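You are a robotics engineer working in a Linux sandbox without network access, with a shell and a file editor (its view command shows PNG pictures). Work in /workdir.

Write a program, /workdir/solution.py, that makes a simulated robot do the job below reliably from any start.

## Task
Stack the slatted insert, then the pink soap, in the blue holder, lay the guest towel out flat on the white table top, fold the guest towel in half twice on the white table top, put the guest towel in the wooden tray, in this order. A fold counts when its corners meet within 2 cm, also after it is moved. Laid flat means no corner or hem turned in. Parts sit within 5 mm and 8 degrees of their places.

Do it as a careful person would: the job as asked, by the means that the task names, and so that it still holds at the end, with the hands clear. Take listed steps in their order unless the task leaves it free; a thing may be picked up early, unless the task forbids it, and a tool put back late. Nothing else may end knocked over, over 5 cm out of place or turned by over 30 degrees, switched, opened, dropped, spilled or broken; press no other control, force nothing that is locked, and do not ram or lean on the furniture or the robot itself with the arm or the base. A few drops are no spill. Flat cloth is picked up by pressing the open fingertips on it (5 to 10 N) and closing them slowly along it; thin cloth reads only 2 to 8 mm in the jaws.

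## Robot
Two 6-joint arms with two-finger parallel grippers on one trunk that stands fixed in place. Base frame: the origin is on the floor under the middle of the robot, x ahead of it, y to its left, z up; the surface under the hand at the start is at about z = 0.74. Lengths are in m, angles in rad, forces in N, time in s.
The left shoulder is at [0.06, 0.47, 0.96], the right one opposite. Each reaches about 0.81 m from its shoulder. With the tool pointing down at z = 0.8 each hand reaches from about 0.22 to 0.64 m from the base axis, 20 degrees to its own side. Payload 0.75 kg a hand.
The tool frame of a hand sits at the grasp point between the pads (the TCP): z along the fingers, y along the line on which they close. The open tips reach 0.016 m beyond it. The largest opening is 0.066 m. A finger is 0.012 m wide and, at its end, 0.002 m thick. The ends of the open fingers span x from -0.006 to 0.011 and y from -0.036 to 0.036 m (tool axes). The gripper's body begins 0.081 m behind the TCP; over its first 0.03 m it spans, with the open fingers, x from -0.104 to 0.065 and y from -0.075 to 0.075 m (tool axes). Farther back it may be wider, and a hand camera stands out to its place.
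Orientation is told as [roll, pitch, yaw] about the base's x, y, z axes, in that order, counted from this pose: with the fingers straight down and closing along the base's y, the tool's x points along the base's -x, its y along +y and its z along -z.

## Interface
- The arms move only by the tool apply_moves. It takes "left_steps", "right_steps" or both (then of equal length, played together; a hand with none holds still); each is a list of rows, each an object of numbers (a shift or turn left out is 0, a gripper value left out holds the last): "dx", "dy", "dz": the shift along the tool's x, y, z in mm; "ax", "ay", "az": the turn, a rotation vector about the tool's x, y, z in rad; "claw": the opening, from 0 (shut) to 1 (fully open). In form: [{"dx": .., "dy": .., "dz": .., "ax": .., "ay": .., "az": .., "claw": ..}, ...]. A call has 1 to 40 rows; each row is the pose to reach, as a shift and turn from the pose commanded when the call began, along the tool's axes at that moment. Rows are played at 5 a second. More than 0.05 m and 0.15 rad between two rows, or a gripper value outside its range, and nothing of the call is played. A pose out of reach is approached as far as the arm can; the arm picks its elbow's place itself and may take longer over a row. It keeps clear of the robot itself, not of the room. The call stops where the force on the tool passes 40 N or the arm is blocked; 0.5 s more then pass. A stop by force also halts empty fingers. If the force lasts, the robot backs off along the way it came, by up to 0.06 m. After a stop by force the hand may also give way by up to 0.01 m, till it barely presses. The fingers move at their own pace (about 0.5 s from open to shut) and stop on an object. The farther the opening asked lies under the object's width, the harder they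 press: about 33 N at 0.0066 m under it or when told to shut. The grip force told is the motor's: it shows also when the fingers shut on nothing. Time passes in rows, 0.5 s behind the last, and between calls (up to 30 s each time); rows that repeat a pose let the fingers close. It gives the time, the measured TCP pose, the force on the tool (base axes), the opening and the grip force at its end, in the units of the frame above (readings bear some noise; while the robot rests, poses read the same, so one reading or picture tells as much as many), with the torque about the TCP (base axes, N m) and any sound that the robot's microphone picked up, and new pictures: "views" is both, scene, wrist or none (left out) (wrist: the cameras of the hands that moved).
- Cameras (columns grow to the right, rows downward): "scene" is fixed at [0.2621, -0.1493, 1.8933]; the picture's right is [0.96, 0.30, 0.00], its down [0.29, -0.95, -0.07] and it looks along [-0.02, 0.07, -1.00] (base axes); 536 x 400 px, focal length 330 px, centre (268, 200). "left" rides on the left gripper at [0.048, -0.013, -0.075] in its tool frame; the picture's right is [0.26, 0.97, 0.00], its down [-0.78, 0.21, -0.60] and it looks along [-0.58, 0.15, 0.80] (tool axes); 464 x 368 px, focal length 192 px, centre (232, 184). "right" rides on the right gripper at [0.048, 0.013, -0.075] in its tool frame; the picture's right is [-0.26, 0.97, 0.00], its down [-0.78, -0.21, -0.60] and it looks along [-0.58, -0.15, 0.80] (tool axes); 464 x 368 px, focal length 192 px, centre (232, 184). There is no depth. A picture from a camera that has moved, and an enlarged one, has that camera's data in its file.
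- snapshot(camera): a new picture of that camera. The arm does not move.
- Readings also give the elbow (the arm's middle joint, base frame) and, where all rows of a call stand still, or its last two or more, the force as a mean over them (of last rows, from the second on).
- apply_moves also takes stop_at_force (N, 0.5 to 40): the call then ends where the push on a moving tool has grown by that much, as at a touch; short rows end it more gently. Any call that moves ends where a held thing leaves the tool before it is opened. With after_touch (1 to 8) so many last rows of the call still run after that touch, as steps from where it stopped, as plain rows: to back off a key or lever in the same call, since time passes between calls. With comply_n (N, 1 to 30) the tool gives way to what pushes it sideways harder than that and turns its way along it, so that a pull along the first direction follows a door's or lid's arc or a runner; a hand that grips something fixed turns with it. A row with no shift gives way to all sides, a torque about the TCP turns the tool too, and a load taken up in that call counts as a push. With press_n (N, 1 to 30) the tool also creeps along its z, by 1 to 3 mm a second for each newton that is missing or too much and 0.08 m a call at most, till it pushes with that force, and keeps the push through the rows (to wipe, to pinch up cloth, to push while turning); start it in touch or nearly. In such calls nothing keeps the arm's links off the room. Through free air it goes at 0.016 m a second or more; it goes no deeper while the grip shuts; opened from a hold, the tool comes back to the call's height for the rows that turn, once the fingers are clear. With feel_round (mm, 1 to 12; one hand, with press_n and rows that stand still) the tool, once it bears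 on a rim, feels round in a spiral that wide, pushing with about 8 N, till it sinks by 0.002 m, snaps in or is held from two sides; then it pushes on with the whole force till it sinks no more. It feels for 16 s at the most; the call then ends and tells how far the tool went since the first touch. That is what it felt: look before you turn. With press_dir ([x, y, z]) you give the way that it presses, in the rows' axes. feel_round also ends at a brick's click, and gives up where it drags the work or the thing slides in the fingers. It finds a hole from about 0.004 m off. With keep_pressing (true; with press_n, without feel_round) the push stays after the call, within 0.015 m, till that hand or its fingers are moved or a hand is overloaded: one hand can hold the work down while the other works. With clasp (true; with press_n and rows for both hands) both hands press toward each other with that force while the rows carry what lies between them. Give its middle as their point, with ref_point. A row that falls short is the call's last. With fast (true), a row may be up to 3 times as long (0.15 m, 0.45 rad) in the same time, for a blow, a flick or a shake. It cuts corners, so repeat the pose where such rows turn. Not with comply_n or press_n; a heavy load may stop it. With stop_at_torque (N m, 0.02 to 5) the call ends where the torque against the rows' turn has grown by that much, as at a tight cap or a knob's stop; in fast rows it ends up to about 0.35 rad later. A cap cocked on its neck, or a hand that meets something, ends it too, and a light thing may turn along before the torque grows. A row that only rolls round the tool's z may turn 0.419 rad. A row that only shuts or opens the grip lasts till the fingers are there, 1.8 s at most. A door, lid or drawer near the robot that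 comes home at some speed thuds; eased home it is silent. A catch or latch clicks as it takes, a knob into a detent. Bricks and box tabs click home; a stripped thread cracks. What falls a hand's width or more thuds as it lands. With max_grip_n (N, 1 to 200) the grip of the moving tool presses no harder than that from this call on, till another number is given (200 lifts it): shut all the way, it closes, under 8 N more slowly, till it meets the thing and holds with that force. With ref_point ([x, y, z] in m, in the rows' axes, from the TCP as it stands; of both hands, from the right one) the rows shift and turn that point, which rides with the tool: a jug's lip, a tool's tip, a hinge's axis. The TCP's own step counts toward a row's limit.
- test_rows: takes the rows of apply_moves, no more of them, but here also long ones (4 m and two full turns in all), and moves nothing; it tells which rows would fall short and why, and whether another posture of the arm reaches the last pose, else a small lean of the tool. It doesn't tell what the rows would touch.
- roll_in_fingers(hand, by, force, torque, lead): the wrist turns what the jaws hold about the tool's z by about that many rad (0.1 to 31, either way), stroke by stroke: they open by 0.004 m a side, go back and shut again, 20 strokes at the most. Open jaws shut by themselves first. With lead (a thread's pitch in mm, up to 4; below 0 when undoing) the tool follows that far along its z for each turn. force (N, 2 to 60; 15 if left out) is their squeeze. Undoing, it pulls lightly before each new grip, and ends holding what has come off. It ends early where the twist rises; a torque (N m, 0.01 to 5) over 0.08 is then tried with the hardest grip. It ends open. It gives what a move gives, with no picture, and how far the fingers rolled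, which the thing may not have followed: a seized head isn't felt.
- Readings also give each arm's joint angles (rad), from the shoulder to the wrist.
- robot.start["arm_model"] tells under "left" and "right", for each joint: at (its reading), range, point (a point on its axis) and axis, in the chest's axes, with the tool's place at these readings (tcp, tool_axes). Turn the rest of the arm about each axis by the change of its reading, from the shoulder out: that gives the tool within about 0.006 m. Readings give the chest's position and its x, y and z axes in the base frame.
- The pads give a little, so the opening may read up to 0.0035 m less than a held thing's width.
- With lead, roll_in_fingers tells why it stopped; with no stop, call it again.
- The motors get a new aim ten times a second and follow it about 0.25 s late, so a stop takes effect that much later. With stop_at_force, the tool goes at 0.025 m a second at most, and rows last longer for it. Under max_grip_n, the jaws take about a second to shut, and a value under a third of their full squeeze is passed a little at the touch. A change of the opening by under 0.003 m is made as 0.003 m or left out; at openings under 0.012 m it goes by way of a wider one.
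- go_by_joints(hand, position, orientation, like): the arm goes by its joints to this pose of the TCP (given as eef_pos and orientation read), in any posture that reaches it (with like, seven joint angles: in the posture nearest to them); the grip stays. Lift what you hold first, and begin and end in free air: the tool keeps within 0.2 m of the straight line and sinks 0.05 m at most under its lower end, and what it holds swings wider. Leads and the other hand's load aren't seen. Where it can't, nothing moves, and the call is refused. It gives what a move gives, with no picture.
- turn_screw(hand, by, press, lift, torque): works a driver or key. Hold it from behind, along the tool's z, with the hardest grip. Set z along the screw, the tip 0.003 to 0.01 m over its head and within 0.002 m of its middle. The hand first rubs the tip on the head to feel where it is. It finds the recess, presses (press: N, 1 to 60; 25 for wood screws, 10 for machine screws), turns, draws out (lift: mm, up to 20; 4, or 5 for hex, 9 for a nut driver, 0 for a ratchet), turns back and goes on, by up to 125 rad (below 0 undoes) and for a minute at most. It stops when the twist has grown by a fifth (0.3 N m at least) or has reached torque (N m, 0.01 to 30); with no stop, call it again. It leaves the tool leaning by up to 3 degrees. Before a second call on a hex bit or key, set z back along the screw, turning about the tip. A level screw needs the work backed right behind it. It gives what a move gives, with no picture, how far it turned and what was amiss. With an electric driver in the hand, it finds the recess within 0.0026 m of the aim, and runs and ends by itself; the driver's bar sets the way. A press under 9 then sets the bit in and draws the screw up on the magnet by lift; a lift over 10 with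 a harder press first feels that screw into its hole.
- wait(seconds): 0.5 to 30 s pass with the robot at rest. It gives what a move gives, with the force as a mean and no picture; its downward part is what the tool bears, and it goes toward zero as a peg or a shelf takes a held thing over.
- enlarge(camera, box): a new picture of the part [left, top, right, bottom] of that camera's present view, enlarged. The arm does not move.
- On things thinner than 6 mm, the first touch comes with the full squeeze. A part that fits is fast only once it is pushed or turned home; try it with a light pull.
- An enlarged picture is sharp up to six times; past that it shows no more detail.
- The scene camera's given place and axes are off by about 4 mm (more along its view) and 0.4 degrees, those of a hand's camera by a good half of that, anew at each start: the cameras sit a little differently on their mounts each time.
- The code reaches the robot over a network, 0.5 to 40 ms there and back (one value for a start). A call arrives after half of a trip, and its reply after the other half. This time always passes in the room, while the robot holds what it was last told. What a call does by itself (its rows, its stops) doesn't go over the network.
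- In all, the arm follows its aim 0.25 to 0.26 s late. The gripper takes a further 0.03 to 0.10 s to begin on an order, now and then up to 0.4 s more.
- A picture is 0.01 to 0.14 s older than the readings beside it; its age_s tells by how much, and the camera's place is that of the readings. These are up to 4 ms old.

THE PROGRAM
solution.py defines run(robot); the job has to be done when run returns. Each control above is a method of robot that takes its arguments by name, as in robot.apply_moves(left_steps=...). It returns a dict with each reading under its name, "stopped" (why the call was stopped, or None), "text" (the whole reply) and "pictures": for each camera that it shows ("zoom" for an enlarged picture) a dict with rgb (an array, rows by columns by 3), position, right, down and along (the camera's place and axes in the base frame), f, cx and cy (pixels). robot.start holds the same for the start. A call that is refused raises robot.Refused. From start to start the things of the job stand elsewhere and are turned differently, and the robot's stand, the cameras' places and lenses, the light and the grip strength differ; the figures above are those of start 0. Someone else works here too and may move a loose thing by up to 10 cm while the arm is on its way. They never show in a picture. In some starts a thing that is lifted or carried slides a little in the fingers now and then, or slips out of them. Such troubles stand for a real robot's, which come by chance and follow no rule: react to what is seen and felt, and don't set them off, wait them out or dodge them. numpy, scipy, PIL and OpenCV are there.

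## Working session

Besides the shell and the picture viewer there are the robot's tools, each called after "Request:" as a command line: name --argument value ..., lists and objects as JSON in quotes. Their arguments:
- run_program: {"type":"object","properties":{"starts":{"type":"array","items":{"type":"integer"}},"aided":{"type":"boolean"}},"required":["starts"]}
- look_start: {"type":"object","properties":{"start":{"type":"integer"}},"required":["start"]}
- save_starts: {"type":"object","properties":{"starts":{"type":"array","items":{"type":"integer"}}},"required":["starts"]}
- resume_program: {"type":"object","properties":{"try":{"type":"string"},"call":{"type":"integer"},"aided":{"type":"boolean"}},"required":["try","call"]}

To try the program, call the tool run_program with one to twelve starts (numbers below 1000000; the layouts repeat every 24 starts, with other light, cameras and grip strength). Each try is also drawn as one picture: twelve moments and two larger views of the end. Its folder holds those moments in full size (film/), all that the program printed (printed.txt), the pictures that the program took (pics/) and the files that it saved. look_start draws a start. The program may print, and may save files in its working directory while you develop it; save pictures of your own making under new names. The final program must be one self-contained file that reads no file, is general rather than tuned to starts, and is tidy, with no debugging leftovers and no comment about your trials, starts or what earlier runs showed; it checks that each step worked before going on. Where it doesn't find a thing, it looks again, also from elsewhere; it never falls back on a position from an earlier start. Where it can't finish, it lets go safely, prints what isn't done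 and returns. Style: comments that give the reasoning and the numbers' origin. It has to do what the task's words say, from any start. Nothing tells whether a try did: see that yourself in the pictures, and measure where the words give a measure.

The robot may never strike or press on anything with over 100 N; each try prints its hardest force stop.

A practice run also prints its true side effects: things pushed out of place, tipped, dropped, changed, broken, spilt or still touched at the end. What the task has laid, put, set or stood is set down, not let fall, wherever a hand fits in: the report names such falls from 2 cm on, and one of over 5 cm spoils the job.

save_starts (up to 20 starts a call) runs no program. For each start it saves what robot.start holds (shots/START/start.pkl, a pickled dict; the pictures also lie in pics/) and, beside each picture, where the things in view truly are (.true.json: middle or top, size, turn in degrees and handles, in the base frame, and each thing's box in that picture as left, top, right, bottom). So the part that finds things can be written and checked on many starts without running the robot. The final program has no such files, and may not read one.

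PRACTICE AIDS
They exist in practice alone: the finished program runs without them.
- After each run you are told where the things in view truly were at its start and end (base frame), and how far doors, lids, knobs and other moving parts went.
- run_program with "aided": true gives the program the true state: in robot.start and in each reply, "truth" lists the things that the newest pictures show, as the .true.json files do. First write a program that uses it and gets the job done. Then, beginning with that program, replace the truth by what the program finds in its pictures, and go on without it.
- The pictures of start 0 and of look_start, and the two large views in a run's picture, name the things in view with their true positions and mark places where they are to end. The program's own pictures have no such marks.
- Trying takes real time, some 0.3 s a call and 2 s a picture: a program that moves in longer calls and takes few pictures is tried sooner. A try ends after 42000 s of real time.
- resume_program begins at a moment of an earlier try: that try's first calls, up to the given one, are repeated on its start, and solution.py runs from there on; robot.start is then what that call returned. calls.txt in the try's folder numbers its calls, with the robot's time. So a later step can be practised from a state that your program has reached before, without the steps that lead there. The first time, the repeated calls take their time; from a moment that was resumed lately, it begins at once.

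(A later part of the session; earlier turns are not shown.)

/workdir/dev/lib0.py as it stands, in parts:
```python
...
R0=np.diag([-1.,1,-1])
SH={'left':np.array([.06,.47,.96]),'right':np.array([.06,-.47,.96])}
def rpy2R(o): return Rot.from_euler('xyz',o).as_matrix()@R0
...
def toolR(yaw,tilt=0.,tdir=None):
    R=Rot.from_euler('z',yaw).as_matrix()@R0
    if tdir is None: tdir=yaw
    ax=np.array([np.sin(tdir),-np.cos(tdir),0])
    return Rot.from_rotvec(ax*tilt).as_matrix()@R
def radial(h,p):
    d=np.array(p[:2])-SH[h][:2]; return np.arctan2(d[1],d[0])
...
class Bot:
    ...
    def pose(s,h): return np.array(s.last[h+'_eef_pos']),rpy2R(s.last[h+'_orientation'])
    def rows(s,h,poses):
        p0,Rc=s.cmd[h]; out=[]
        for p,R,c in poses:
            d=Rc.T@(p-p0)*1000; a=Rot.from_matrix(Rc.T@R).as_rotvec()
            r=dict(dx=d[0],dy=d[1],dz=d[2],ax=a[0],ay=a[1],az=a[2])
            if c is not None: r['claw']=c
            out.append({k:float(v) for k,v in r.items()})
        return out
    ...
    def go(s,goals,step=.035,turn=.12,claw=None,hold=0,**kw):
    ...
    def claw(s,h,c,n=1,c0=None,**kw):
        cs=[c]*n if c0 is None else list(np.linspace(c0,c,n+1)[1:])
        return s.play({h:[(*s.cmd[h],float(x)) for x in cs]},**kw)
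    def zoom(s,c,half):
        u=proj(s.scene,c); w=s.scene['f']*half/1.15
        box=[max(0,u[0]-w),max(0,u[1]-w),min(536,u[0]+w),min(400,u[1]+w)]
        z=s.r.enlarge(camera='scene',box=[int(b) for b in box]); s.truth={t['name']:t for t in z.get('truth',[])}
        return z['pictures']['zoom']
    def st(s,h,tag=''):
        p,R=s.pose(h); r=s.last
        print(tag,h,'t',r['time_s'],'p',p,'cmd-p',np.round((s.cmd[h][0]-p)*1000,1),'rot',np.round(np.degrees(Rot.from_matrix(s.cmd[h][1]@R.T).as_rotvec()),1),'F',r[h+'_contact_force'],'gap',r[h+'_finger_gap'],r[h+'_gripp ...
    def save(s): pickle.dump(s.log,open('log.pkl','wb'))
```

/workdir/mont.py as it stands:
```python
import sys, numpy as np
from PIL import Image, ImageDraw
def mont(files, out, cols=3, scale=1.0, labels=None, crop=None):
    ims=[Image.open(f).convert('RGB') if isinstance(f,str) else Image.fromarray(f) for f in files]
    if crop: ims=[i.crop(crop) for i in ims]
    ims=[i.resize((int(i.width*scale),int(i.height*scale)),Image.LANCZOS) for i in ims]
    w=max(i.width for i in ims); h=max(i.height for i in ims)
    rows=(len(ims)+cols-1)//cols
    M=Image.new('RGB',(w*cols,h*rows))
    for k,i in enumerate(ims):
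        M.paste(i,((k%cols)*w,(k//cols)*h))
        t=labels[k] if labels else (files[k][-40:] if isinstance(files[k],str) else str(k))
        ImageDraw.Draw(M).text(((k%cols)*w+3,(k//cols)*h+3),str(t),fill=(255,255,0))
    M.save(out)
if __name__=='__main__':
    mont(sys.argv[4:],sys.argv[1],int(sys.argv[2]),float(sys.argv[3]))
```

View /workdir/m1.png

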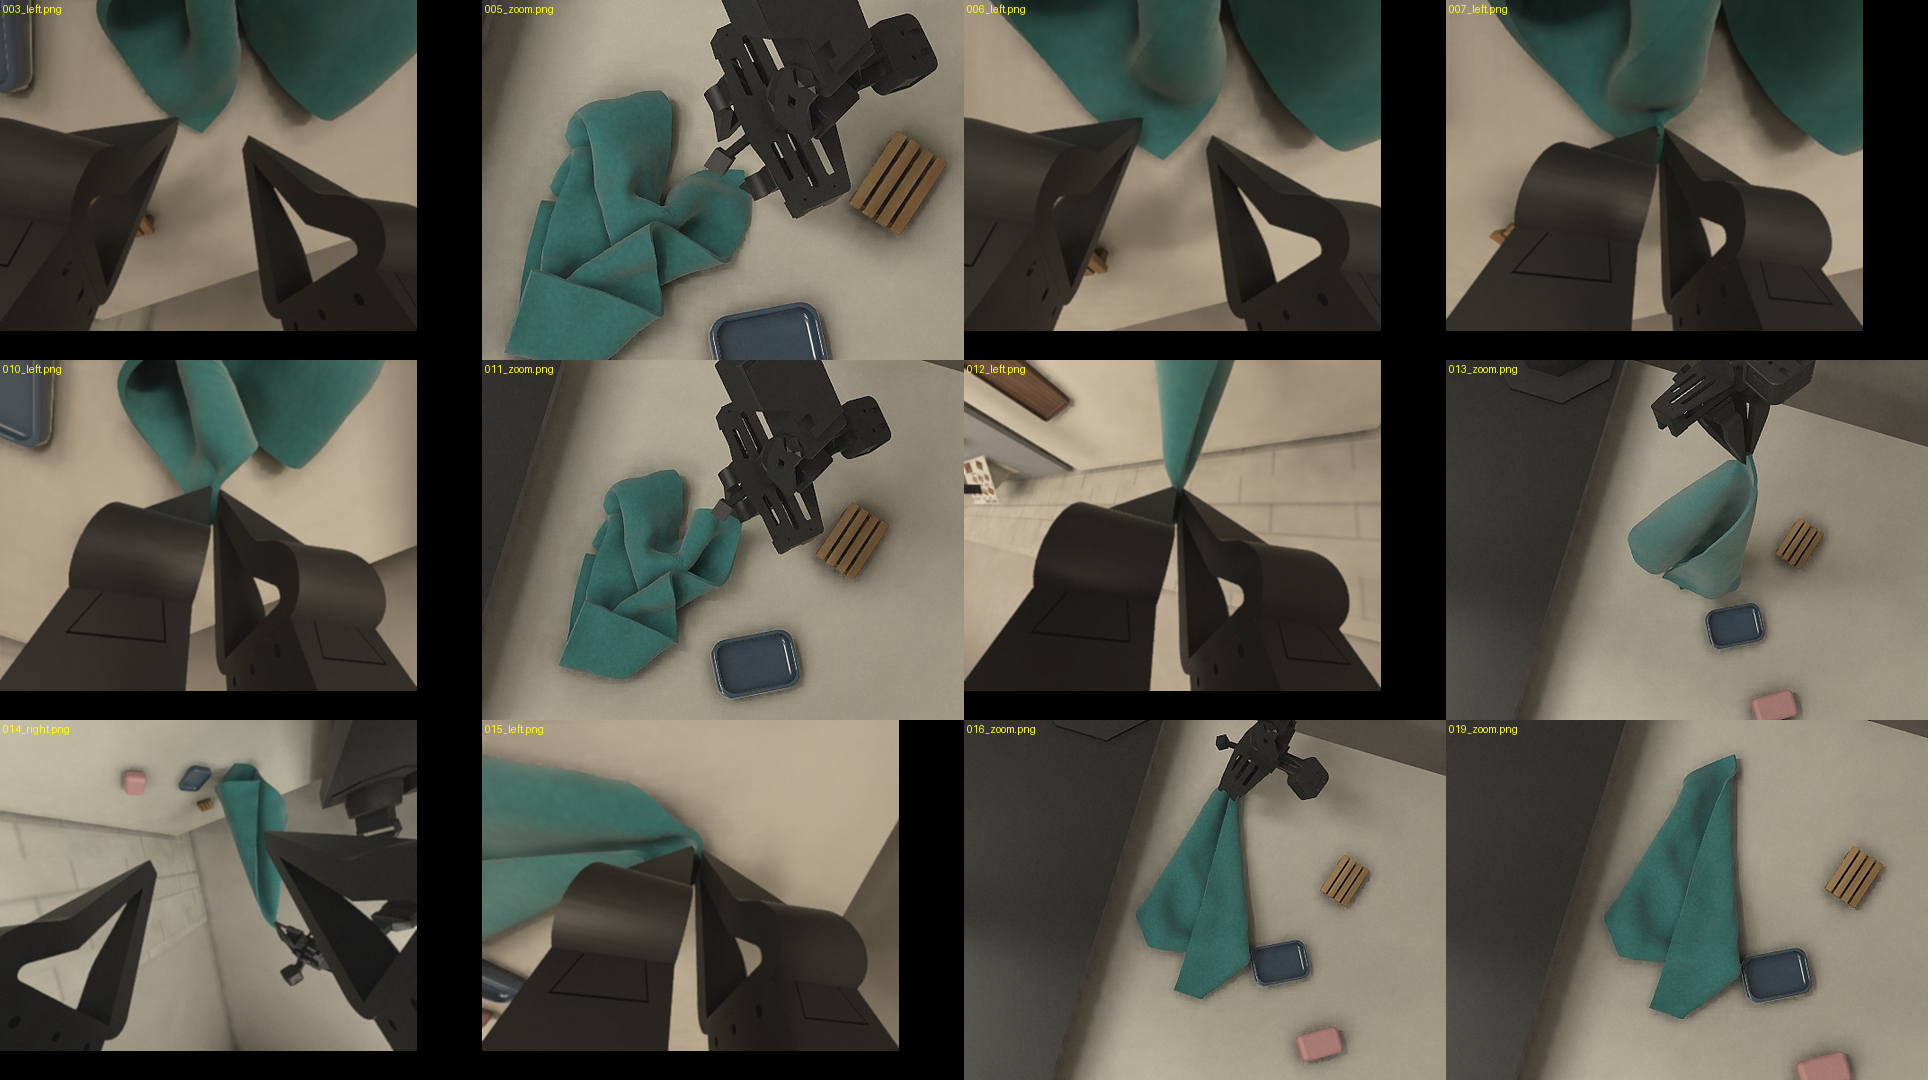

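```bash
cd /workdir; cat >> dev/lib0.py <<'E'

LW=.1997; REACH=.585
def wrist_d(h,p,R): return np.linalg.norm(np.array(p)-LW*R[:,2]-SH[h])
def wrap(a): return (a+np.pi)%(2*np.pi)-np.pi
def auto(h,p,yaw,mint=0.):
    """least radial tilt that reaches"""
    for t in np.arange(mint,1.3,.02):
        R=toolR(yaw,t,radial(h,p))
        if wrist_d(h,p,R)<REACH: break
    return np.array(p,float),R
def tip2tcp(tip,R): return np.array(tip)-R[:,2]*.016
def level(h,tip,yaw):
    """tilt about the closing axis only"""
    best=None
    for dy in sorted(np.arange(-1.5,1.51,.1),key=abs):
        for t in np.arange(0,.76,.02):
            y=yaw+dy
            y=radial(h,tip)+(y-radial(h,tip)+np.pi/2)%np.pi-np.pi/2
            R=toolR(y,t)
            if wrist_d(h,tip2tcp(tip,R),R)<REACH: return R
    return None
def look(b,c=(.36,.08,.75),half=.3):
    z=b.zoom(c,half); t=b.truth.get('guest towel'); print('   towel',{k:v for k,v in t.items() if k not in('name','corners')} if t else None); return np.array(t['own_corners']) if t else None
def settle(b,h,p,n=3,tol=.0015):
    for i in range(n):
        e=np.array(p)-b.pose(h)[0]
        if np.linalg.norm(e[:2])<tol: break
        e[2]=0
        b.go({h:(b.cmd[h][0]+e,b.cmd[h][1])})
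def pinch(b,h,xy,yaw,op=.6,press=7,views='wrist',R=None):
    tip=np.array([xy[0],xy[1],.742])
    if R is None: R=level(h,tip,yaw)
    p=tip2tcp(tip,R)
    b.go({h:[(p+[0,0,.1],R),(p+[0,0,.03],R)]},claw=op); settle(b,h,p)
    p1=b.cmd[h][0]-[0,0,.06]
    r=b.go({h:(p1,R)},step=.004,stop_at_force=6,**({'views':views} if views else {}))
    b.cmd[h]=(np.array([p1[0],p1[1],b.pose(h)[0][2]]),R)
    r=b.claw(h,0.,n=8,c0=op,press_n=press,press_dir=[float(v) for v in R.T@[0,0,-1]],**({'views':views} if views else {})); b.st(h,'pinch')
    b.cmd[h]=(b.cmd[h][0]-[0,0,.002],R)
def park(b,hs):
    g={}
    for h in hs:
        p,R=b.cmd[h]; s=1 if h=='left' else -1
        g[h]=[(np.array([p[0],p[1],max(p[2],.88)]),R),(np.array([.3,.45*s,1.02]),toolR(0))]
    b.go(g,step=.045)
E
cat > solution.py <<'E'
import sys; sys.path.insert(0,'/workdir/dev')
from lib0 import *
def ang(v): return np.arctan2(v[1],v[0])
def unit(v): return v/np.linalg.norm(v)
def run(robot):
    b=Bot(robot)
    park(b,['left','right'])
    C=look(b); m=np.array(b.truth['guest towel']['centre'])
    k=int(np.argmax(np.linalg.norm((C-m)[:,:2],axis=1)-5*(C[:,2]-.743))); c=C[k]
    d=unit((m-c)[:2])
    pinch(b,'left',c[:2]+d*.015,ang(d))
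    p,R=b.cmd['left']; X=.33
    b.go({'left':[(p+[0,0,.15],R),auto('left',[X,.25,1.27],0.,.5),auto('left',[X,-.05,1.27],-.5,.5)]},step=.03)
    look(b)
    b.go({'left':[auto('left',[X,-.03,1.2],-.5,.5),auto('left',[X,.42,.79],0.)]},step=.025)
    C=look(b); k2=(k+2)%4; c=C[k2]; d=unit((C[k]-c)[:2])
    pinch(b,'right',c[:2]+d*.02,ang(d))
    look(b)
    yc=.1
    b.go({'left':[auto('left',[X,.40,.9],0.),auto('left',[X+.1,yc+.22,1.03],0.)],'right':[auto('right',[X,-.02,.9],np.pi/2),auto('right',[X+.1,yc-.22,1.03],np.pi/2)]},step=.02,views='both')
    b.st('left');b.st('right')
    C=look(b); print([np.linalg.norm(C[i]-C[j]).round(3) for i,j in [(0,1),(1,2),(2,3),(3,0),(0,2),(1,3)]])
    b.go({'left':[auto('left',[X+.14,yc+.22,.98],0.),auto('left',[.25,yc+.22,.775],0.)],'right':[auto('right',[X+.14,yc-.22,.98],np.pi/2),auto('right',[.25,yc-.22,.775],np.pi/2)]},step=.02,views='both')
    b.claw('left',.5,n=2);b.claw('right',.5,n=2)
    park(b,['left','right'])
    C=look(b);print([np.linalg.norm(C[i]-C[j]).round(3) for i,j in [(0,1),(1,2),(2,3),(3,0),(0,2),(1,3)]])
    b.save()
E
cat > dev/show.sh <<'E'
#!/bin/bash
# show.sh run pattern cols scale
d=$(ls -d /workdir/runs/$1* | head -1); cd $d/pics; python3 /workdir/mont.py /workdir/m1.png ${3:-4} ${4:-0.8} $(ls *.png | grep -v '^000_' | grep -E "$2")
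E
chmod +x dev/show.sh
```

```text
(no output)
```

Request:
run_program --starts '[1]' --aided true

```text
start 1: the program ran to its end; ended at 54 s after 26 calls; force stops 0; side effects: none; picture: runs/005_start1/film.png
truly, at the start (base frame, m): soap holder middle [0.607, 0.377, 0.748], turned -10.0 degrees; slatted insert middle [0.487, 0.048, 0.748], turned 59.0 degrees; guest soap middle [0.547, 0.273, 0.753], turned -18.0 degrees; guest towel middle [0.348, 0.312, 0.758], its own corners [[0.358, 0.41, 0.743], [0.3, 0.293, 0.743], [0.268, 0.207, 0.756], [0.443, 0.414, 0.743]], 34% lying open; white table top top [0.57, 0.03, 0.74], turned -90.0 degrees; towel tray top [0.477, -0.329, 0.746], turned -116.0 degrees; wooden tray middle [0.477, -0.329, 0.751], turned -116.0 degrees
truly, at the end (base frame, m): soap holder middle [0.607, 0.377, 0.748], turned -10.0 degrees; slatted insert middle [0.487, 0.048, 0.748], turned 59.0 degrees; guest soap middle [0.547, 0.273, 0.753], turned -18.0 degrees; guest towel middle [0.346, 0.259, 0.749], its own corners [[0.46, 0.351, 0.753], [0.215, 0.1, 0.743], [0.491, 0.1, 0.743], [0.224, 0.296, 0.749]], 60% lying open; white table top top [0.57, 0.03, 0.74], turned -90.0 degrees; towel tray top [0.477, -0.329, 0.746], turned -116.0 degrees; wooden tray middle [0.477, -0.329, 0.751], turned -116.0 degrees
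   towel {'centre': [0.348, 0.312, 0.758], 'top_z': 0.797, 'own_corners': [[0.358, 0.41, 0.743], [0.3, 0.293, 0.743], [0.268, 0.207, 0.756], [0.443, 0.414, 0.743]], 'lies_open': 0.34}
stopped stopped in row 10 (left hand): the force on the tool changed by as much as was asked; the commanded pose now lies on the row's line, as far along as the tool got
pinch left t 17.0 p [0.4373 0.3994 0.7584] cmd-p [-0.5  0.6  0.7] rot [ 0.1 -0.2 -0.2] F [-1.7, 1.0, 8.1] gap 0.0039 9.5
   towel {'centre': [0.348, -0.081, 1.001], 'top_z': 1.259, 'own_corners': [[0.377, -0.042, 0.999], [0.34, -0.103, 0.774], [0.35, -0.134, 0.883], [0.346, -0.054, 1.259]], 'lies_open': 0.15}
   towel {'centre': [0.312, 0.195, 0.749], 'top_z': 0.787, 'own_corners': [[0.396, 0.266, 0.743], [0.223, -0.03, 0.743], [0.476, 0.073, 0.763], [0.342, 0.42, 0.787]], 'lies_open': 0.69}
pinch right t 38.6 p [ 0.2286 -0.0081  0.7814] cmd-p [-6.6  5.8  3.4] rot [ 0.6 -0.8  0.1] F [-1.0, -0.9, 1.5] gap 0.035 0.1
   towel {'centre': [0.312, 0.195, 0.749], 'top_z': 0.786, 'own_corners': [[0.396, 0.266, 0.743], [0.223, -0.03, 0.743], [0.476, 0.073, 0.763], [0.342, 0.42, 0.786]], 'lies_open': 0.69}
 left t 43.0 p [0.4287 0.3215 1.023 ] cmd-p [ 1.3 -1.5  7. ] rot [-0.3 -1.3  0.2] F [-3.8, 2.2, -1.9] gap 0.0029 6.7
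 right t 43.0 p [ 0.4357 -0.1234  1.0223] cmd-p [-5.7  3.4  7.7] rot [ 0.6 -1.4  0.5] F [-5.1, -3.5, -1.4] gap 0.035 0.1
   towel {'centre': [0.372, 0.245, 0.807], 'top_z': 1.02, 'own_corners': [[0.479, 0.314, 0.776], [0.215, 0.099, 0.743], [0.491, 0.1, 0.743], [0.44, 0.322, 1.02]], 'lies_open': 0.51}
[np.float64(0.342), np.float64(0.276), np.float64(0.359), np.float64(0.247), np.float64(0.217), np.float64(0.421)]
   towel {'centre': [0.346, 0.259, 0.749], 'top_z': 0.777, 'own_corners': [[0.46, 0.351, 0.753], [0.215, 0.1, 0.743], [0.491, 0.1, 0.743], [0.224, 0.296, 0.749]], 'lies_open': 0.6}
[np.float64(0.351), np.float64(0.276), np.float64(0.331), np.float64(0.242), np.float64(0.253), np.float64(0.196)]
```

```bash
cd /workdir; cat runs/005*/printed.txt | cut -c1-250; dev/show.sh 005 'zoom|left|right' 5 0.7
```

```text
   towel {'centre': [0.348, 0.312, 0.758], 'top_z': 0.797, 'own_corners': [[0.358, 0.41, 0.743], [0.3, 0.293, 0.743], [0.268, 0.207, 0.756], [0.443, 0.414, 0.743]], 'lies_open': 0.34}
stopped stopped in row 10 (left hand): the force on the tool changed by as much as was asked; the commanded pose now lies on the row's line, as far along as the tool got
pinch left t 17.0 p [0.4373 0.3994 0.7584] cmd-p [-0.5  0.6  0.7] rot [ 0.1 -0.2 -0.2] F [-1.7, 1.0, 8.1] gap 0.0039 9.5
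   towel {'centre': [0.348, -0.081, 1.001], 'top_z': 1.259, 'own_corners': [[0.377, -0.042, 0.999], [0.34, -0.103, 0.774], [0.35, -0.134, 0.883], [0.346, -0.054, 1.259]], 'lies_open': 0.15}
   towel {'centre': [0.312, 0.195, 0.749], 'top_z': 0.787, 'own_corners': [[0.396, 0.266, 0.743], [0.223, -0.03, 0.743], [0.476, 0.073, 0.763], [0.342, 0.42, 0.787]], 'lies_open': 0.69}
pinch right t 38.6 p [ 0.2286 -0.0081  0.7814] cmd-p [-6.6  5.8  3.4] rot [ 0.6 -0.8  0.1] F [-1.0, -0.9, 1.5] gap 0.035 0.1
   towel {'centre': [0.312, 0.195, 0.749], 'top_z': 0.786, 'own_corners': [[0.396, 0.266, 0.743], [0.223, -0.03, 0.743], [0.476, 0.073, 0.763], [0.342, 0.42, 0.786]], 'lies_open': 0.69}
 left t 43.0 p [0.4287 0.3215 1.023 ] cmd-p [ 1.3 -1.5  7. ] rot [-0.3 -1.3  0.2] F [-3.8, 2.2, -1.9] gap 0.0029 6.7
 right t 43.0 p [ 0.4357 -0.1234  1.0223] cmd-p [-5.7  3.4  7.7] rot [ 0.6 -1.4  0.5] F [-5.1, -3.5, -1.4] gap 0.035 0.1
   towel {'centre': [0.372, 0.245, 0.807], 'top_z': 1.02, 'own_corners': [[0.479, 0.314, 0.776], [0.215, 0.099, 0.743], [0.491, 0.1, 0.743], [0.44, 0.322, 1.02]], 'lies_open': 0.51}
[np.float64(0.342), np.float64(0.276), np.float64(0.359), np.float64(0.247), np.float64(0.217), np.float64(0.421)]
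   towel {'centre': [0.346, 0.259, 0.749], 'top_z': 0.777, 'own_corners': [[0.46, 0.351, 0.753], [0.215, 0.1, 0.743], [0.491, 0.1, 0.743], [0.224, 0.296, 0.749]], 'lies_open': 0.6}
[np.float64(0.351), np.float64(0.276), np.float64(0.331), np.float64(0.242), np.float64(0.253), np.float64(0.196)]
```

View /workdir/m1.png

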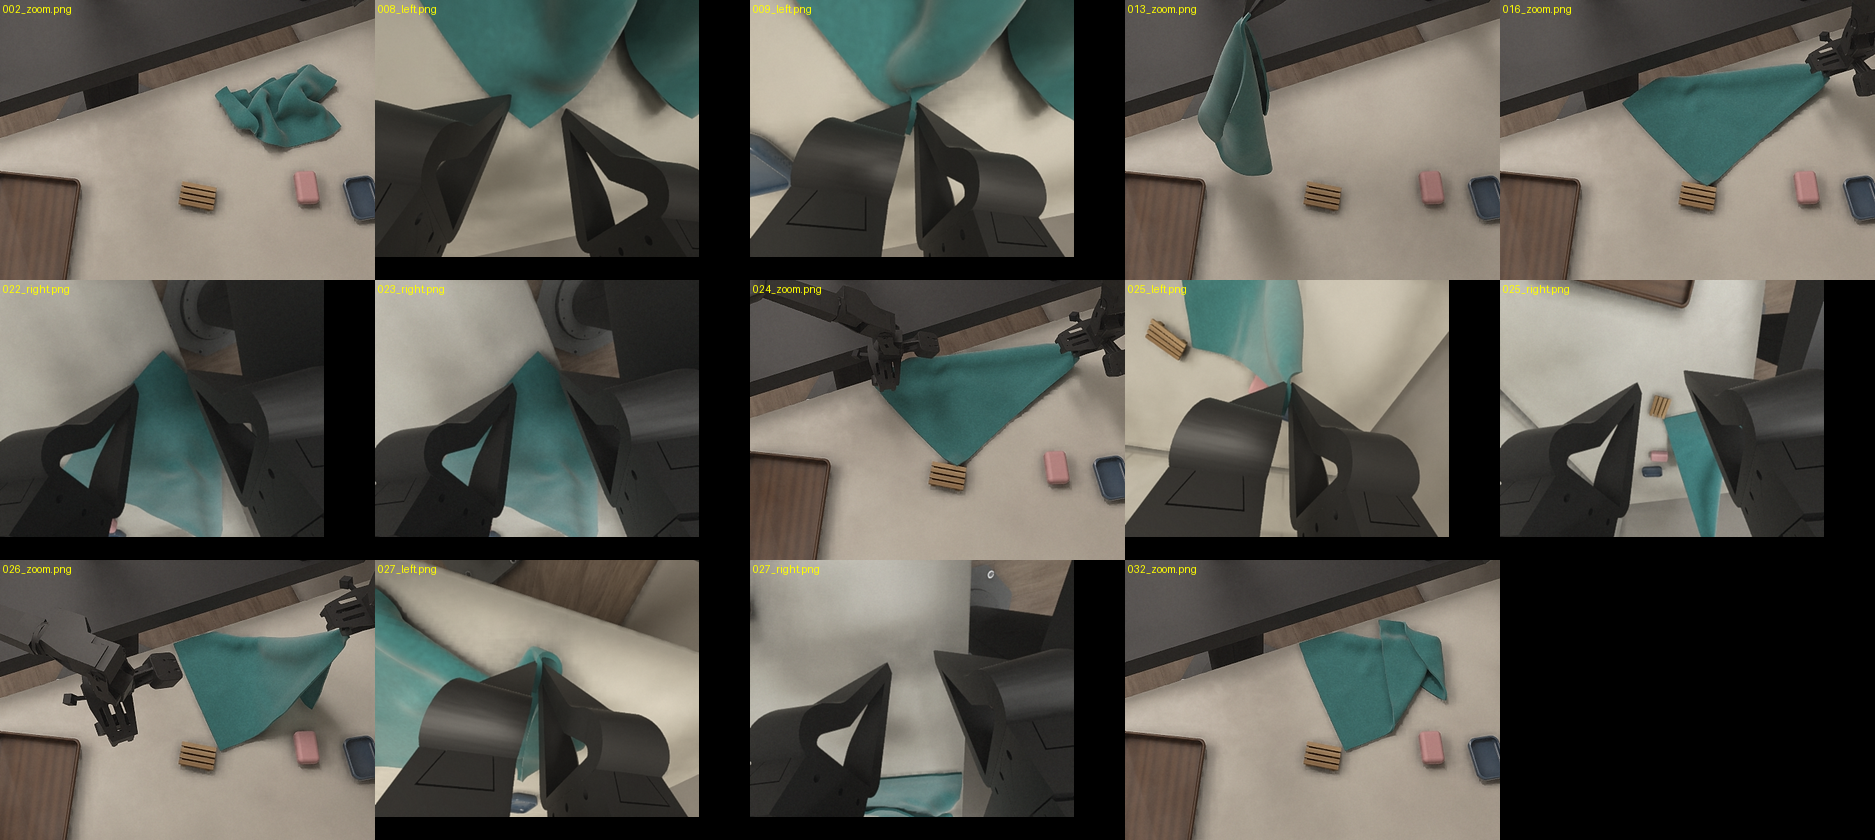

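```bash
cd /workdir; python3 - <<'E'
import pickle,glob
L=pickle.load(open(glob.glob('runs/005*/log.pkl')[0],'rb'))
std=set()
for i,(c,r) in enumerate(L):
    ex=[l for l in r['text'].split('\n') if not l.startswith(('left_','right_','chest','time_s')) and 'joints allow' not in l]
    print(i,r['time_s'],r['left_finger_gap'],r['left_gripper_force'],ex, [k for k in r if not k.startswith(('left_','right_','chest','time_s','text','truth','stopped')) and 'joints allow' not in k])
E
```

```text
0 1.8 0.066 0.0 [] []
1 4.1 0.04 0.1 [] []
2 4.9 0.04 0.0 [] []
3 5.6 0.04 0.0 [] []
4 6.4 0.04 0.0 [] []
5 8.8 0.04 0.2 ["stopped in row 10 (left hand): the force on the tool changed by as much as was asked; the commanded pose now lies on the row's line, as far along as the tool got"] []
6 17.0 0.0039 9.5 [] []
7 23.7 0.0029 6.5 [] []
8 30.0 0.0029 6.8 [] []
9 33.8 0.0029 6.9 ["right hand out of reach, approached as far as the arm can: row 16 (row 16: the arm would meet the robot's body; short by 0.015 m and 0.0 rad)"] ['right hand out of reach, approached as far as the arm can']
10 34.5 0.0029 7.2 [] []
11 35.2 0.0029 7.1 [] []
12 36.0 0.0029 6.3 [] []
13 37.7 0.0029 7.1 ["right hand out of reach, approached as far as the arm can: row 6 (row 6: the arm would meet the robot's body; short by 0.005 m and 0.0 rad)"] ['right hand out of reach, approached as far as the arm can']
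14 38.6 0.0029 6.9 ["right hand out of reach, approached as far as the arm can: row 1 (row 1: the arm would meet the robot's body; short by 0.0 m and 0.0 rad)"] ['right hand out of reach, approached as far as the arm can']
15 43.0 0.0029 6.7 [] []
16 47.6 0.0029 7.3 [] []
17 48.8 0.0329 0.0 [] []
18 49.7 0.0329 0.0 [] []
19 53.7 0.0329 0.0 [] []
```

```bash
cd /workdir; cat > solution.py <<'E'
import sys,re; sys.path.insert(0,'/workdir/dev')
from lib0 import *
def run(robot):
    b=Bot(robot)
    park(b,['left','right'])
    r=robot.go_by_joints(hand='right',position=[.35,-.2,.9],orientation=[0,0,0]); b.last=r; b.cmd['right']=(np.array([.35,-.2,.9]),R0)
    r=robot.go_by_joints(hand='left',position=[.35,.4,.95],orientation=[0,0,0]); b.last=r; b.cmd['left']=(np.array([.35,.4,.95]),R0)
    def test(h,poses):
        return robot.test_rows(**{h+'_steps':b.rows(h,poses)})['text']
    for y in (-.1,):
      for z in (.742,.80,.85,.9):
        for tilt in (-.5,-.25,0,.3):
            out=[]
            for yaw in (0,45,90,135,180,-45,-90):
                R=toolR(np.radians(yaw),tilt,0.)
                p=tip2tcp([.10,y,z],R)
                t=test('right',[(p+[.25,0,.1],R,None),(p+[.25,0,0],R,None),(p,R,None)])
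                m=re.findall(r'row (\d+): ([^;]*); short by ([\d.]+) m',t)
                out.append([(a,w[-8:],round(float(s)+.1,3)) for a,w,s in m][-1:] )
            print(y,z,tilt,' '.join(f'{o[0][2]}{"" if o[0][1].endswith("body") else o[0][1]}' if o else 'ok' for o in out))
    for y in (-.45,-.3,0.,.05):
        R=toolR(0); p=tip2tcp([.10,y,.742],R)
        print(y,test('right',[(p+[.2,0,.1],R,None),(p+[.2,0,0],R,None),(p,R,None)]))
    for t in (0,.4,.8,1.2):
        R=toolR(0,t); p=np.array([.95,-.47,.76])
        s=test('right',[(np.array([.5,-.47,.9]),R,None),(np.array([.5,-.47,.76]),R,None),(p,R,None)]); m=re.findall(r'short by ([\d.]+) m',s)
        print(t,s,wrist_d('right',p-[float(m[-1]),0,0],R))
    # hand to hand clearance
    for yl,yr,t in ((0,0,0),(-90,90,0),(-90,90,.4),(0,0,.4),(90,-90,0)):
        Rl=toolR(np.radians(yl),t,-np.pi/2); Rr=toolR(np.radians(yr),t,np.pi/2)
        s=robot.test_rows(left_steps=b.rows('left',[(np.array([.33,.2,.85]),Rl,0),(np.array([.33,.0,.85]),Rl,0)]),right_steps=b.rows('right',[(np.array([.33,-.2,.85]),Rr,0),(np.array([.33,.0,.85]),Rr,0)]))['text']
        print(yl,yr,t,s)
    rng=np.random.default_rng(0)
    for i in range(40):
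        g={}
        for h,s in (('left',1),('right',-1)):
            if i%2==0:
                p=np.array([rng.uniform(.3,.6),s*rng.uniform(.17,.4),rng.uniform(.87,1.1)])
                g[h]=auto(h,p,rng.uniform(-1,1)-s*.5)
            else: g[h]=(b.cmd[h][0]+rng.normal(0,.004,3),b.cmd[h][1])
        b.go(g,step=.045)
    b.save()
E
```

```text
(no output)
```

Request:
run_program --starts '[0]'

```text
start 0: the program ran to its end; ended at 74 s after 168 calls; force stops 0; side effects: none; picture: runs/006_start0/film.png
truly, at the start (base frame, m): soap holder middle [0.478, 0.13, 0.748], turned -152.0 degrees; slatted insert middle [0.543, 0.295, 0.748], turned 73.0 degrees; guest soap middle [0.577, 0.018, 0.753], turned -148.0 degrees; guest towel middle [0.325, 0.183, 0.761], its own corners [[0.334, 0.283, 0.743], [0.277, 0.161, 0.743], [0.27, 0.124, 0.796], [0.417, 0.272, 0.743]], 27% lying open; white table top top [0.52, -0.12, 0.74], turned -90.0 degrees; towel tray top [0.375, -0.436, 0.746], turned -82.0 degrees; wooden tray middle [0.375, -0.436, 0.751], turned -82.0 degrees
truly, at the end (base frame, m): soap holder middle [0.478, 0.13, 0.748], turned -152.0 degrees; slatted insert middle [0.543, 0.295, 0.748], turned 73.0 degrees; guest soap middle [0.577, 0.018, 0.753], turned -148.0 degrees; guest towel middle [0.325, 0.183, 0.761], its own corners [[0.334, 0.283, 0.743], [0.277, 0.161, 0.743], [0.27, 0.124, 0.796], [0.417, 0.272, 0.743]], 27% lying open; white table top top [0.52, -0.12, 0.74], turned -90.0 degrees; towel tray top [0.375, -0.436, 0.746], turned -82.0 degrees; wooden tray middle [0.375, -0.436, 0.751], turned -82.0 degrees
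; short by 0.139 m and 0.0 rad; no clear posture reaches the last pose from here)
0.0 right hand would fall short: row 3 (row 3: the arm would meet the robot's body; short by 0.139 m and 0.0 rad; no clear posture reaches the last pose from here)
0.05 right hand would fall short: row 3 (row 3: the arm would meet the robot's body; short by 0.14 m and 0.0 rad; no clear posture reaches the last pose from here)
0 right hand would fall short: row 3 (row 3: joint 2 at its end (1 is at the shoulder); short by 0.29 m and 0.0 rad; no clear posture reaches the last pose from here) 0.6000000749999952
0.4 right hand would fall short: row 3 (row 3: joint 2 at its end (1 is at the shoulder); short by 0.216 m and 0.0 rad; no clear posture reaches the last pose from here) 0.5964495230027994
0.8 right hand would fall short: row 1, 2, 3 (row 1: the arm can't take that pose from this posture; short by 0.009 m and 0.017 rad; no clear posture reaches the last pose from here) 0.7402506778477181
1.2 right hand would fall short: row 1, 2, 3 (row 1: joint 4, 6 at its end (1 is at the shoulder); short by 0.009 m and 0.052 rad; no clear posture reaches the last pose from here) 0.706497030806496
0 0 0 left hand would fall short: row 2 (row 2: the arm would meet the other arm; short by 0.046 m and 0.0 rad; another posture of the arm reaches the last pose)
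right hand would fall short: row 2 (row 2: the arm would meet the other arm; short by 0.04 m and 0.0 rad; another posture of the arm reaches the last pose)
-90 90 0 left hand would fall short: row 2 (row 2: the arm would meet the other arm; short by 0.068 m and 0.0 rad; another posture of the arm reaches the last pose)
right hand would fall short: row 2 (row 2: the arm would meet the other arm; short by 0.06 m and 0.0 rad; another posture of the arm reaches the last pose)
-90 90 0.4 left hand would fall short: row 2 (row 2: the arm would meet the other arm; short by 0.027 m and 0.0 rad; another posture of the arm reaches the last pose)
right hand would fall short: row 2 (row 2: the arm would meet the other arm; short by 0.02 m and 0.0 rad; another posture of the arm reaches the last pose)
0 0 0.4 every row is in reach
90 -90 0 left hand would fall short: row 2 (row 2: the arm would meet the other arm; short by 0.046 m and 0.0 rad; another posture of the arm reaches the last pose)
right hand would fall short: row 2 (row 2: the arm would meet the other arm; short by 0.039 m and 0.0 rad; another posture of the arm reaches the last pose)
```

```bash
cd /workdir; cat runs/006*/printed.txt | cut -c1-400
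```

```text
-0.1 0.742 -0.5 0.178 0.204 0.207 0.204 0.175 0.204 0.206
-0.1 0.742 -0.25 0.19 0.223 0.219 0.222 0.186 0.223 0.219
-0.1 0.742 0 0.239 0.243 0.254 0.245 0.206 0.243 0.254
-0.1 0.742 0.3 0.27 0.274 0.284 0.3 0.324 0.273 0.291houlder)
-0.1 0.8 -0.5 0.188 0.206 0.209 0.204 0.18 0.206 0.209
-0.1 0.8 -0.25 0.187 0.214 0.215 0.212 0.182 0.213 0.215
-0.1 0.8 0 0.194 0.225 0.226 0.224 0.191 0.225 0.226
-0.1 0.8 0.3 0.208 0.248 0.247 0.248 0.206 0.248 0.26houlder)
-0.1 0.85 -0.5 ok ok 0.146 0.15 ok ok 0.146
-0.1 0.85 -0.25 ok ok ok ok ok ok ok
-0.1 0.85 0 ok ok ok ok ok ok ok
-0.1 0.85 0.3 ok ok ok ok ok ok 0.231houlder)
-0.1 0.9 -0.5 ok ok ok ok ok ok ok
-0.1 0.9 -0.25 ok ok ok ok ok ok ok
-0.1 0.9 0 ok ok ok ok ok ok ok
-0.1 0.9 0.3 ok ok ok ok ok ok 0.208houlder)
-0.45 right hand would fall short: row 3 (row 3: the arm would meet the robot's body; short by 0.14 m and 0.0 rad; no clear posture reaches the last pose from here)
-0.3 right hand would fall short: row 3 (row 3: the arm would meet the robot's body; short by 0.139 m and 0.0 rad; no clear posture reaches the last pose from here)
0.0 right hand would fall short: row 3 (row 3: the arm would meet the robot's body; short by 0.139 m and 0.0 rad; no clear posture reaches the last pose from here)
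0.05 right hand would fall short: row 3 (row 3: the arm would meet the robot's body; short by 0.14 m and 0.0 rad; no clear posture reaches the last pose from here)
0 right hand would fall short: row 3 (row 3: joint 2 at its end (1 is at the shoulder); short by 0.29 m and 0.0 rad; no clear posture reaches the last pose from here) 0.6000000749999952
0.4 right hand would fall short: row 3 (row 3: joint 2 at its end (1 is at the shoulder); short by 0.216 m and 0.0 rad; no clear posture reaches the last pose from here) 0.5964495230027994
0.8 right hand would fall short: row 1, 2, 3 (row 1: the arm can't take that pose from this posture; short by 0.009 m and 0.017 rad; no clear posture reaches the last pose from here) 0.7402506778477181
1.2 right hand would fall short: row 1, 2, 3 (row 1: joint 4, 6 at its end (1 is at the shoulder); short by 0.009 m and 0.052 rad; no clear posture reaches the last pose from here) 0.706497030806496
0 0 0 left hand would fall short: row 2 (row 2: the arm would meet the other arm; short by 0.046 m and 0.0 rad; another posture of the arm reaches the last pose)
right hand would fall short: row 2 (row 2: the arm would meet the other arm; short by 0.04 m and 0.0 rad; another posture of the arm reaches the last pose)
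-90 90 0 left hand would fall short: row 2 (row 2: the arm would meet the other arm; short by 0.068 m and 0.0 rad; another posture of the arm reaches the last pose)
right hand would fall short: row 2 (row 2: the arm would meet the other arm; short by 0.06 m and 0.0 rad; another posture of the arm reaches the last pose)
-90 90 0.4 left hand would fall short: row 2 (row 2: the arm would meet the other arm; short by 0.027 m and 0.0 rad; another posture of the arm reaches the last pose)
right hand would fall short: row 2 (row 2: the arm would meet the other arm; short by 0.02 m and 0.0 rad; another posture of the arm reaches the last pose)
0 0 0.4 every row is in reach
90 -90 0 left hand would fall short: row 2 (row 2: the arm would meet the other arm; short by 0.046 m and 0.0 rad; another posture of the arm reaches the last pose)
right hand would fall short: row 2 (row 2: the arm would meet the other arm; short by 0.039 m and 0.0 rad; another posture of the arm reaches the last pose)
```

```bash
cd /workdir; cat > dev/kin.py <<'E'
import numpy as np
from scipy.spatial.transform import Rotation as Rot
SH={'left':np.array([.06,.47,.96]),'right':np.array([.06,-.47,.96])}
UP,FO,LW,OFF=.3059,.300,.1997,.1963
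def ik(h,p,R):
    w=np.array(p)-LW*R[:,2]-SH[h]
    az=np.arctan2(w[1],w[0]); r=np.hypot(w[0],w[1]); d=np.hypot(r,w[2])
    c=(d*d-UP*UP-FO*FO)/(2*UP*FO)
    if abs(c)>1: return None
    el=np.arccos(c); up=np.arctan2(r,w[2])-np.arctan2(FO*np.sin(el),UP+FO*np.cos(el))
    fa=up+el
    F=Rot.from_euler('ZY',[az,fa]).as_matrix()   # z along the forearm
    M=F.T@R
    q5,q6,q7=Rot.from_matrix(M).as_euler('ZYZ')
    return np.array([az,up-OFF,el+OFF,q5,q6,q7])
def fk(h,q):
    az,q2,q4,q5,q6,q7=q
    U=Rot.from_euler('ZY',[az,q2+OFF]).as_matrix(); F=Rot.from_euler('ZY',[az,q2+q4]).as_matrix()
    R=F@Rot.from_euler('ZYZ',[q5,q6,q7]).as_matrix()
    return SH[h]+UP*U[:,2]+FO*F[:,2]+LW*R[:,2],R
E
python3 - <<'E'
import sys; sys.path.insert(0,'dev')
import pickle,glob,numpy as np
from kin import *
from lib0 import rpy2R
np.set_printoptions(precision=3,suppress=True,linewidth=170)
L=pickle.load(open(glob.glob('runs/006*/log.pkl')[0],'rb'))
for h in SH:
    prev=None
    for i,(c,r) in enumerate(L[1:]):
        qm=ik(h,r[h+'_eef_pos'],rpy2R(r[h+'_orientation'])); qc=ik(h,*c[h]); J=np.array(r[h+'_joint angles'])[[0,1,3,4,5,6]]
        if i<2: print(qm,J)
        if prev is not None and i<22: print(h,i,'e',np.round((qc-qm)*1000).astype(int),'dq',np.round((qc-prev)*1000).astype(int),'q',np.round(qc[1:5],1), np.array(r[h+'_contact_force']))
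        prev=qc
E
```

```text
[-0.495  0.568  1.379 -0.003  1.217  0.962] [ 0.496  0.569  1.375  0.002  1.22  -0.962]
[-0.51   0.573  1.372 -0.002  1.212  0.959] [ 0.511  0.574  1.372  0.002  1.213 -0.958]
left 1 e [ -6  -7 -11   2   3  -8] dq [-12   3   3   0  -7 -12] q [0.6 1.4 0.  1.2] [-1.6  0.8  1.1]
left 2 e [ -2 -14  -5   2  -9  -6] dq [    1   -23  -603     0   465 -1049] q [ 0.5  0.8 -0.   1.7] [-5.9  2.5 -2.8]
left 3 e [ -3 -29   5   2  -8  -5] dq [  0 -12   8   0   4   0] q [0.5 0.8 0.  1.7] [ 3.8 -2.9  1.9]
left 4 e [ -4 -33   1   3  -4   6] dq [ 190 -136  362    0  -66  495] q [0.4 1.1 0.  1.6] [ 5.8 -2.4  0.6]
left 5 e [ -6 -35   1   3  -4   1] dq [-3 -9  3  0  6 -3] q [0.4 1.1 0.  1.6] [ 6.5 -0.7  1.1]
left 6 e [ 0 -5 -5 -3 -3 -3] dq [ -160    37   181     0  -218 -1163] q [ 0.4  1.3 -0.   1.4] [-0.3  0.4  1.6]
left 7 e [ -5  -6 -17  -1   0  -4] dq [ -8  13 -21   0   8  -8] q [0.4 1.3 0.  1.4] [-3.8  1.8 -1.5]
left 8 e [  9 -27  -2  -2  -1  13] dq [ 194 -238  491    0 -253 1871] q [0.2 1.8 0.  1.2] [ 4.1 -1.6 -1.1]
left 9 e [  7 -27 -17  -1   6  10] dq [ -2  -3 -18   0  21  -2] q [ 0.2  1.8 -0.   1.2] [ 0.9 -0.9 -2.2]
left 10 e [  5 -11 -14  -3   0 -11] dq [  104    96  -286     0   190 -1701] q [0.3 1.5 0.  1.4] [-3.7  0.8 -1.5]
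left 11 e [  3 -22  -2   3  -2   2] dq [  7 -11  16   0  -5   7] q [0.3 1.5 0.  1.4] [ 2.4 -0.6  1.1]
left 12 e [ -3 -27  -2   1   0  -2] dq [-153 -185   47    0  138 -108] q [0.1 1.5 0.  1.5] [ 3.8 -1.8  0. ]
left 13 e [  5 -26  -2   0  -2   4] dq [ 14 -10  19   0  -9  14] q [0.1 1.6 0.  1.5] [ 4.3 -0.2  0.8]
left 14 e [  5  -9 -18   1   1  10] dq [ 116  517 -613    0   96 1515] q [0.6 0.9 0.  1.6] [-6.2  0.8 -1.5]
left 15 e [ -4  -6 -21   2   3  -1] dq [ -8  22 -28   0   6  -8] q [0.6 0.9 0.  1.6] [-6.5  1.1 -0.5]
left 16 e [ -2 -10 -11   3  -7  -4] dq [-353  -18 -185    0   43 -914] q [0.6 0.7 0.  1.6] [-4.8  4.  -2.4]
left 17 e [  4 -15  -3   1 -10   5] dq [ 11   7 -23  -2  16  11] q [ 0.6  0.7 -0.   1.7] [-6.   3.4 -2.4]
left 18 e [  8 -13  -8  -4  -3   5] dq [ 110  235   64    2 -139  559] q [0.8 0.8 0.  1.5] [-7.4  2.4 -1.4]
left 19 e [  7 -16  -9  -2  -3   3] dq [  3   1 -19   0  18   3] q [ 0.8  0.8 -0.   1.5] [-7.1  3.   0. ]
left 20 e [  6 -33   6   2  -3  11] dq [  70 -572  429    0  142  355] q [ 0.3  1.2 -0.   1.7] [ 3.9 -2.9  1.9]
left 21 e [ -4 -27  -3   1  -6  -2] dq [-17   6  -7   0   1 -17] q [0.3 1.2 0.  1.7] [ 3.9 -0.7  0.2]
[ 0.186  0.489  1.07  -0.     1.609 -0.769] [ 0.187  0.489  1.07   0.     1.609 -0.77 ]
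[ 0.169  0.491  1.065  0.001  1.607 -0.79 ] [ 0.169  0.49   1.066  0.     1.607 -0.789]
right 1 e [ -3 -13  -4  -1  -5  -3] dq [-19  -6  13   0  -7 -19] q [ 0.5  1.1 -0.   1.6] [ 0.1 -0.5  0.8]
right 2 e [  4 -23   3  -3  -9  11] dq [ 386 -224  815    0 -591 1596] q [0.3 1.9 0.  1. ] [3.3 1.7 0.2]
right 3 e [ -2 -21   4  -4  -9   6] dq [ -7   3  10   0 -13  -7] q [0.3 1.9 0.  1. ] [2.7 2.3 0.7]
right 4 e [ -9 -25   3   1   4  -9] dq [ -98 -386   65    0  321 -470] q [-0.1  2.   0.   1.3] [2.9 1.1 0.1]
right 5 e [ -8 -18 -12   0  -1  -8] dq [-23   6 -27   0  21 -23] q [-0.1  1.9  0.   1.3] [-1.  -0.6 -1.5]
right 6 e [  1  -8   0   4  -5 -17] dq [  47  238  103    0 -341 -998] q [ 0.1  2.  -0.   1. ] [ 0.  -0.3  1. ]
right 7 e [ -7 -13  -2   2  -5  -8] dq [-17  -3  -3   0   5 -17] q [0.1 2.  0.  1. ] [ 0.8  0.7 -0.1]
right 8 e [  7  -5 -22  -3   3  13] dq [ 160  278 -416    0  139  664] q [ 0.4  1.6 -0.   1.1] [-2.9 -2.5  0.1]
right 9 e [  4  -7 -18  -3  -2   9] dq [ -2  30 -16   0 -14  -2] q [0.4 1.6 0.  1.1] [-3.8 -2.1  0.1]
right 10 e [ -5 -25 -24   2   7  -6] dq [-133 -140 -236    0  376 -962] q [0.3 1.4 0.  1.5] [-1.3  0.2 -1.6]
right 11 e [ -5  -5 -21   1   5  -5] dq [ -7  27 -32   0   5  -7] q [0.3 1.3 0.  1.5] [-4.1 -2.  -1.7]
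right 12 e [ -7 -16  -8   2   5   6] dq [ -22 -485  367    0  118   32] q [-0.2  1.7  0.   1.6] [3.4 1.7 1.3]
right 13 e [  3 -13 -17   1  10   5] dq [ 7 -6 -7  0 14  7] q [-0.2  1.7  0.   1.6] [1.5 0.7 0. ]
right 14 e [ -3  -4 -23  -1   1   9] dq [-276  683 -395    0 -287  582] q [0.5 1.3 0.  1.4] [-6.7 -1.6 -1.1]
right 15 e [ -2  -3 -26   0   7  -2] dq [-19   2  -9   0   7 -19] q [0.5 1.3 0.  1.4] [-4.9 -1.  -1.1]
right 16 e [ -2  -5 -34   0   9   3] dq [ 341  104 -558    0   34 1285] q [ 0.6  0.7 -0.   1.4] [-6.9 -4.  -3.1]
right 17 e [ -5  -8 -21   1  -5  -1] dq [ -3  11   1   1 -11  -3] q [0.6 0.7 0.  1.4] [-7.7 -2.8 -3. ]
right 18 e [ -5 -29  -3  -2   0  -7] dq [ -106  -291   422    -1   289 -1094] q [0.3 1.1 0.  1.7] [5.2 2.6 2.2]
right 19 e [  4 -20 -31  -3  10   3] dq [  9   9 -32   0  23   9] q [ 0.3  1.1 -0.   1.7] [-1.5 -0.3 -2.2]
right 20 e [ -6 -16  12   2 -15 -13] dq [-156 -123  817    0 -694 -681] q [ 0.2  1.9 -0.   1. ] [ 2.5  0.6 -0.5]
right 21 e [  5 -20   5   3  -8   1] dq [13 -4 10  0 -6 13] q [0.2 1.9 0.  1. ] [ 3.  -0.2  0.6]
```

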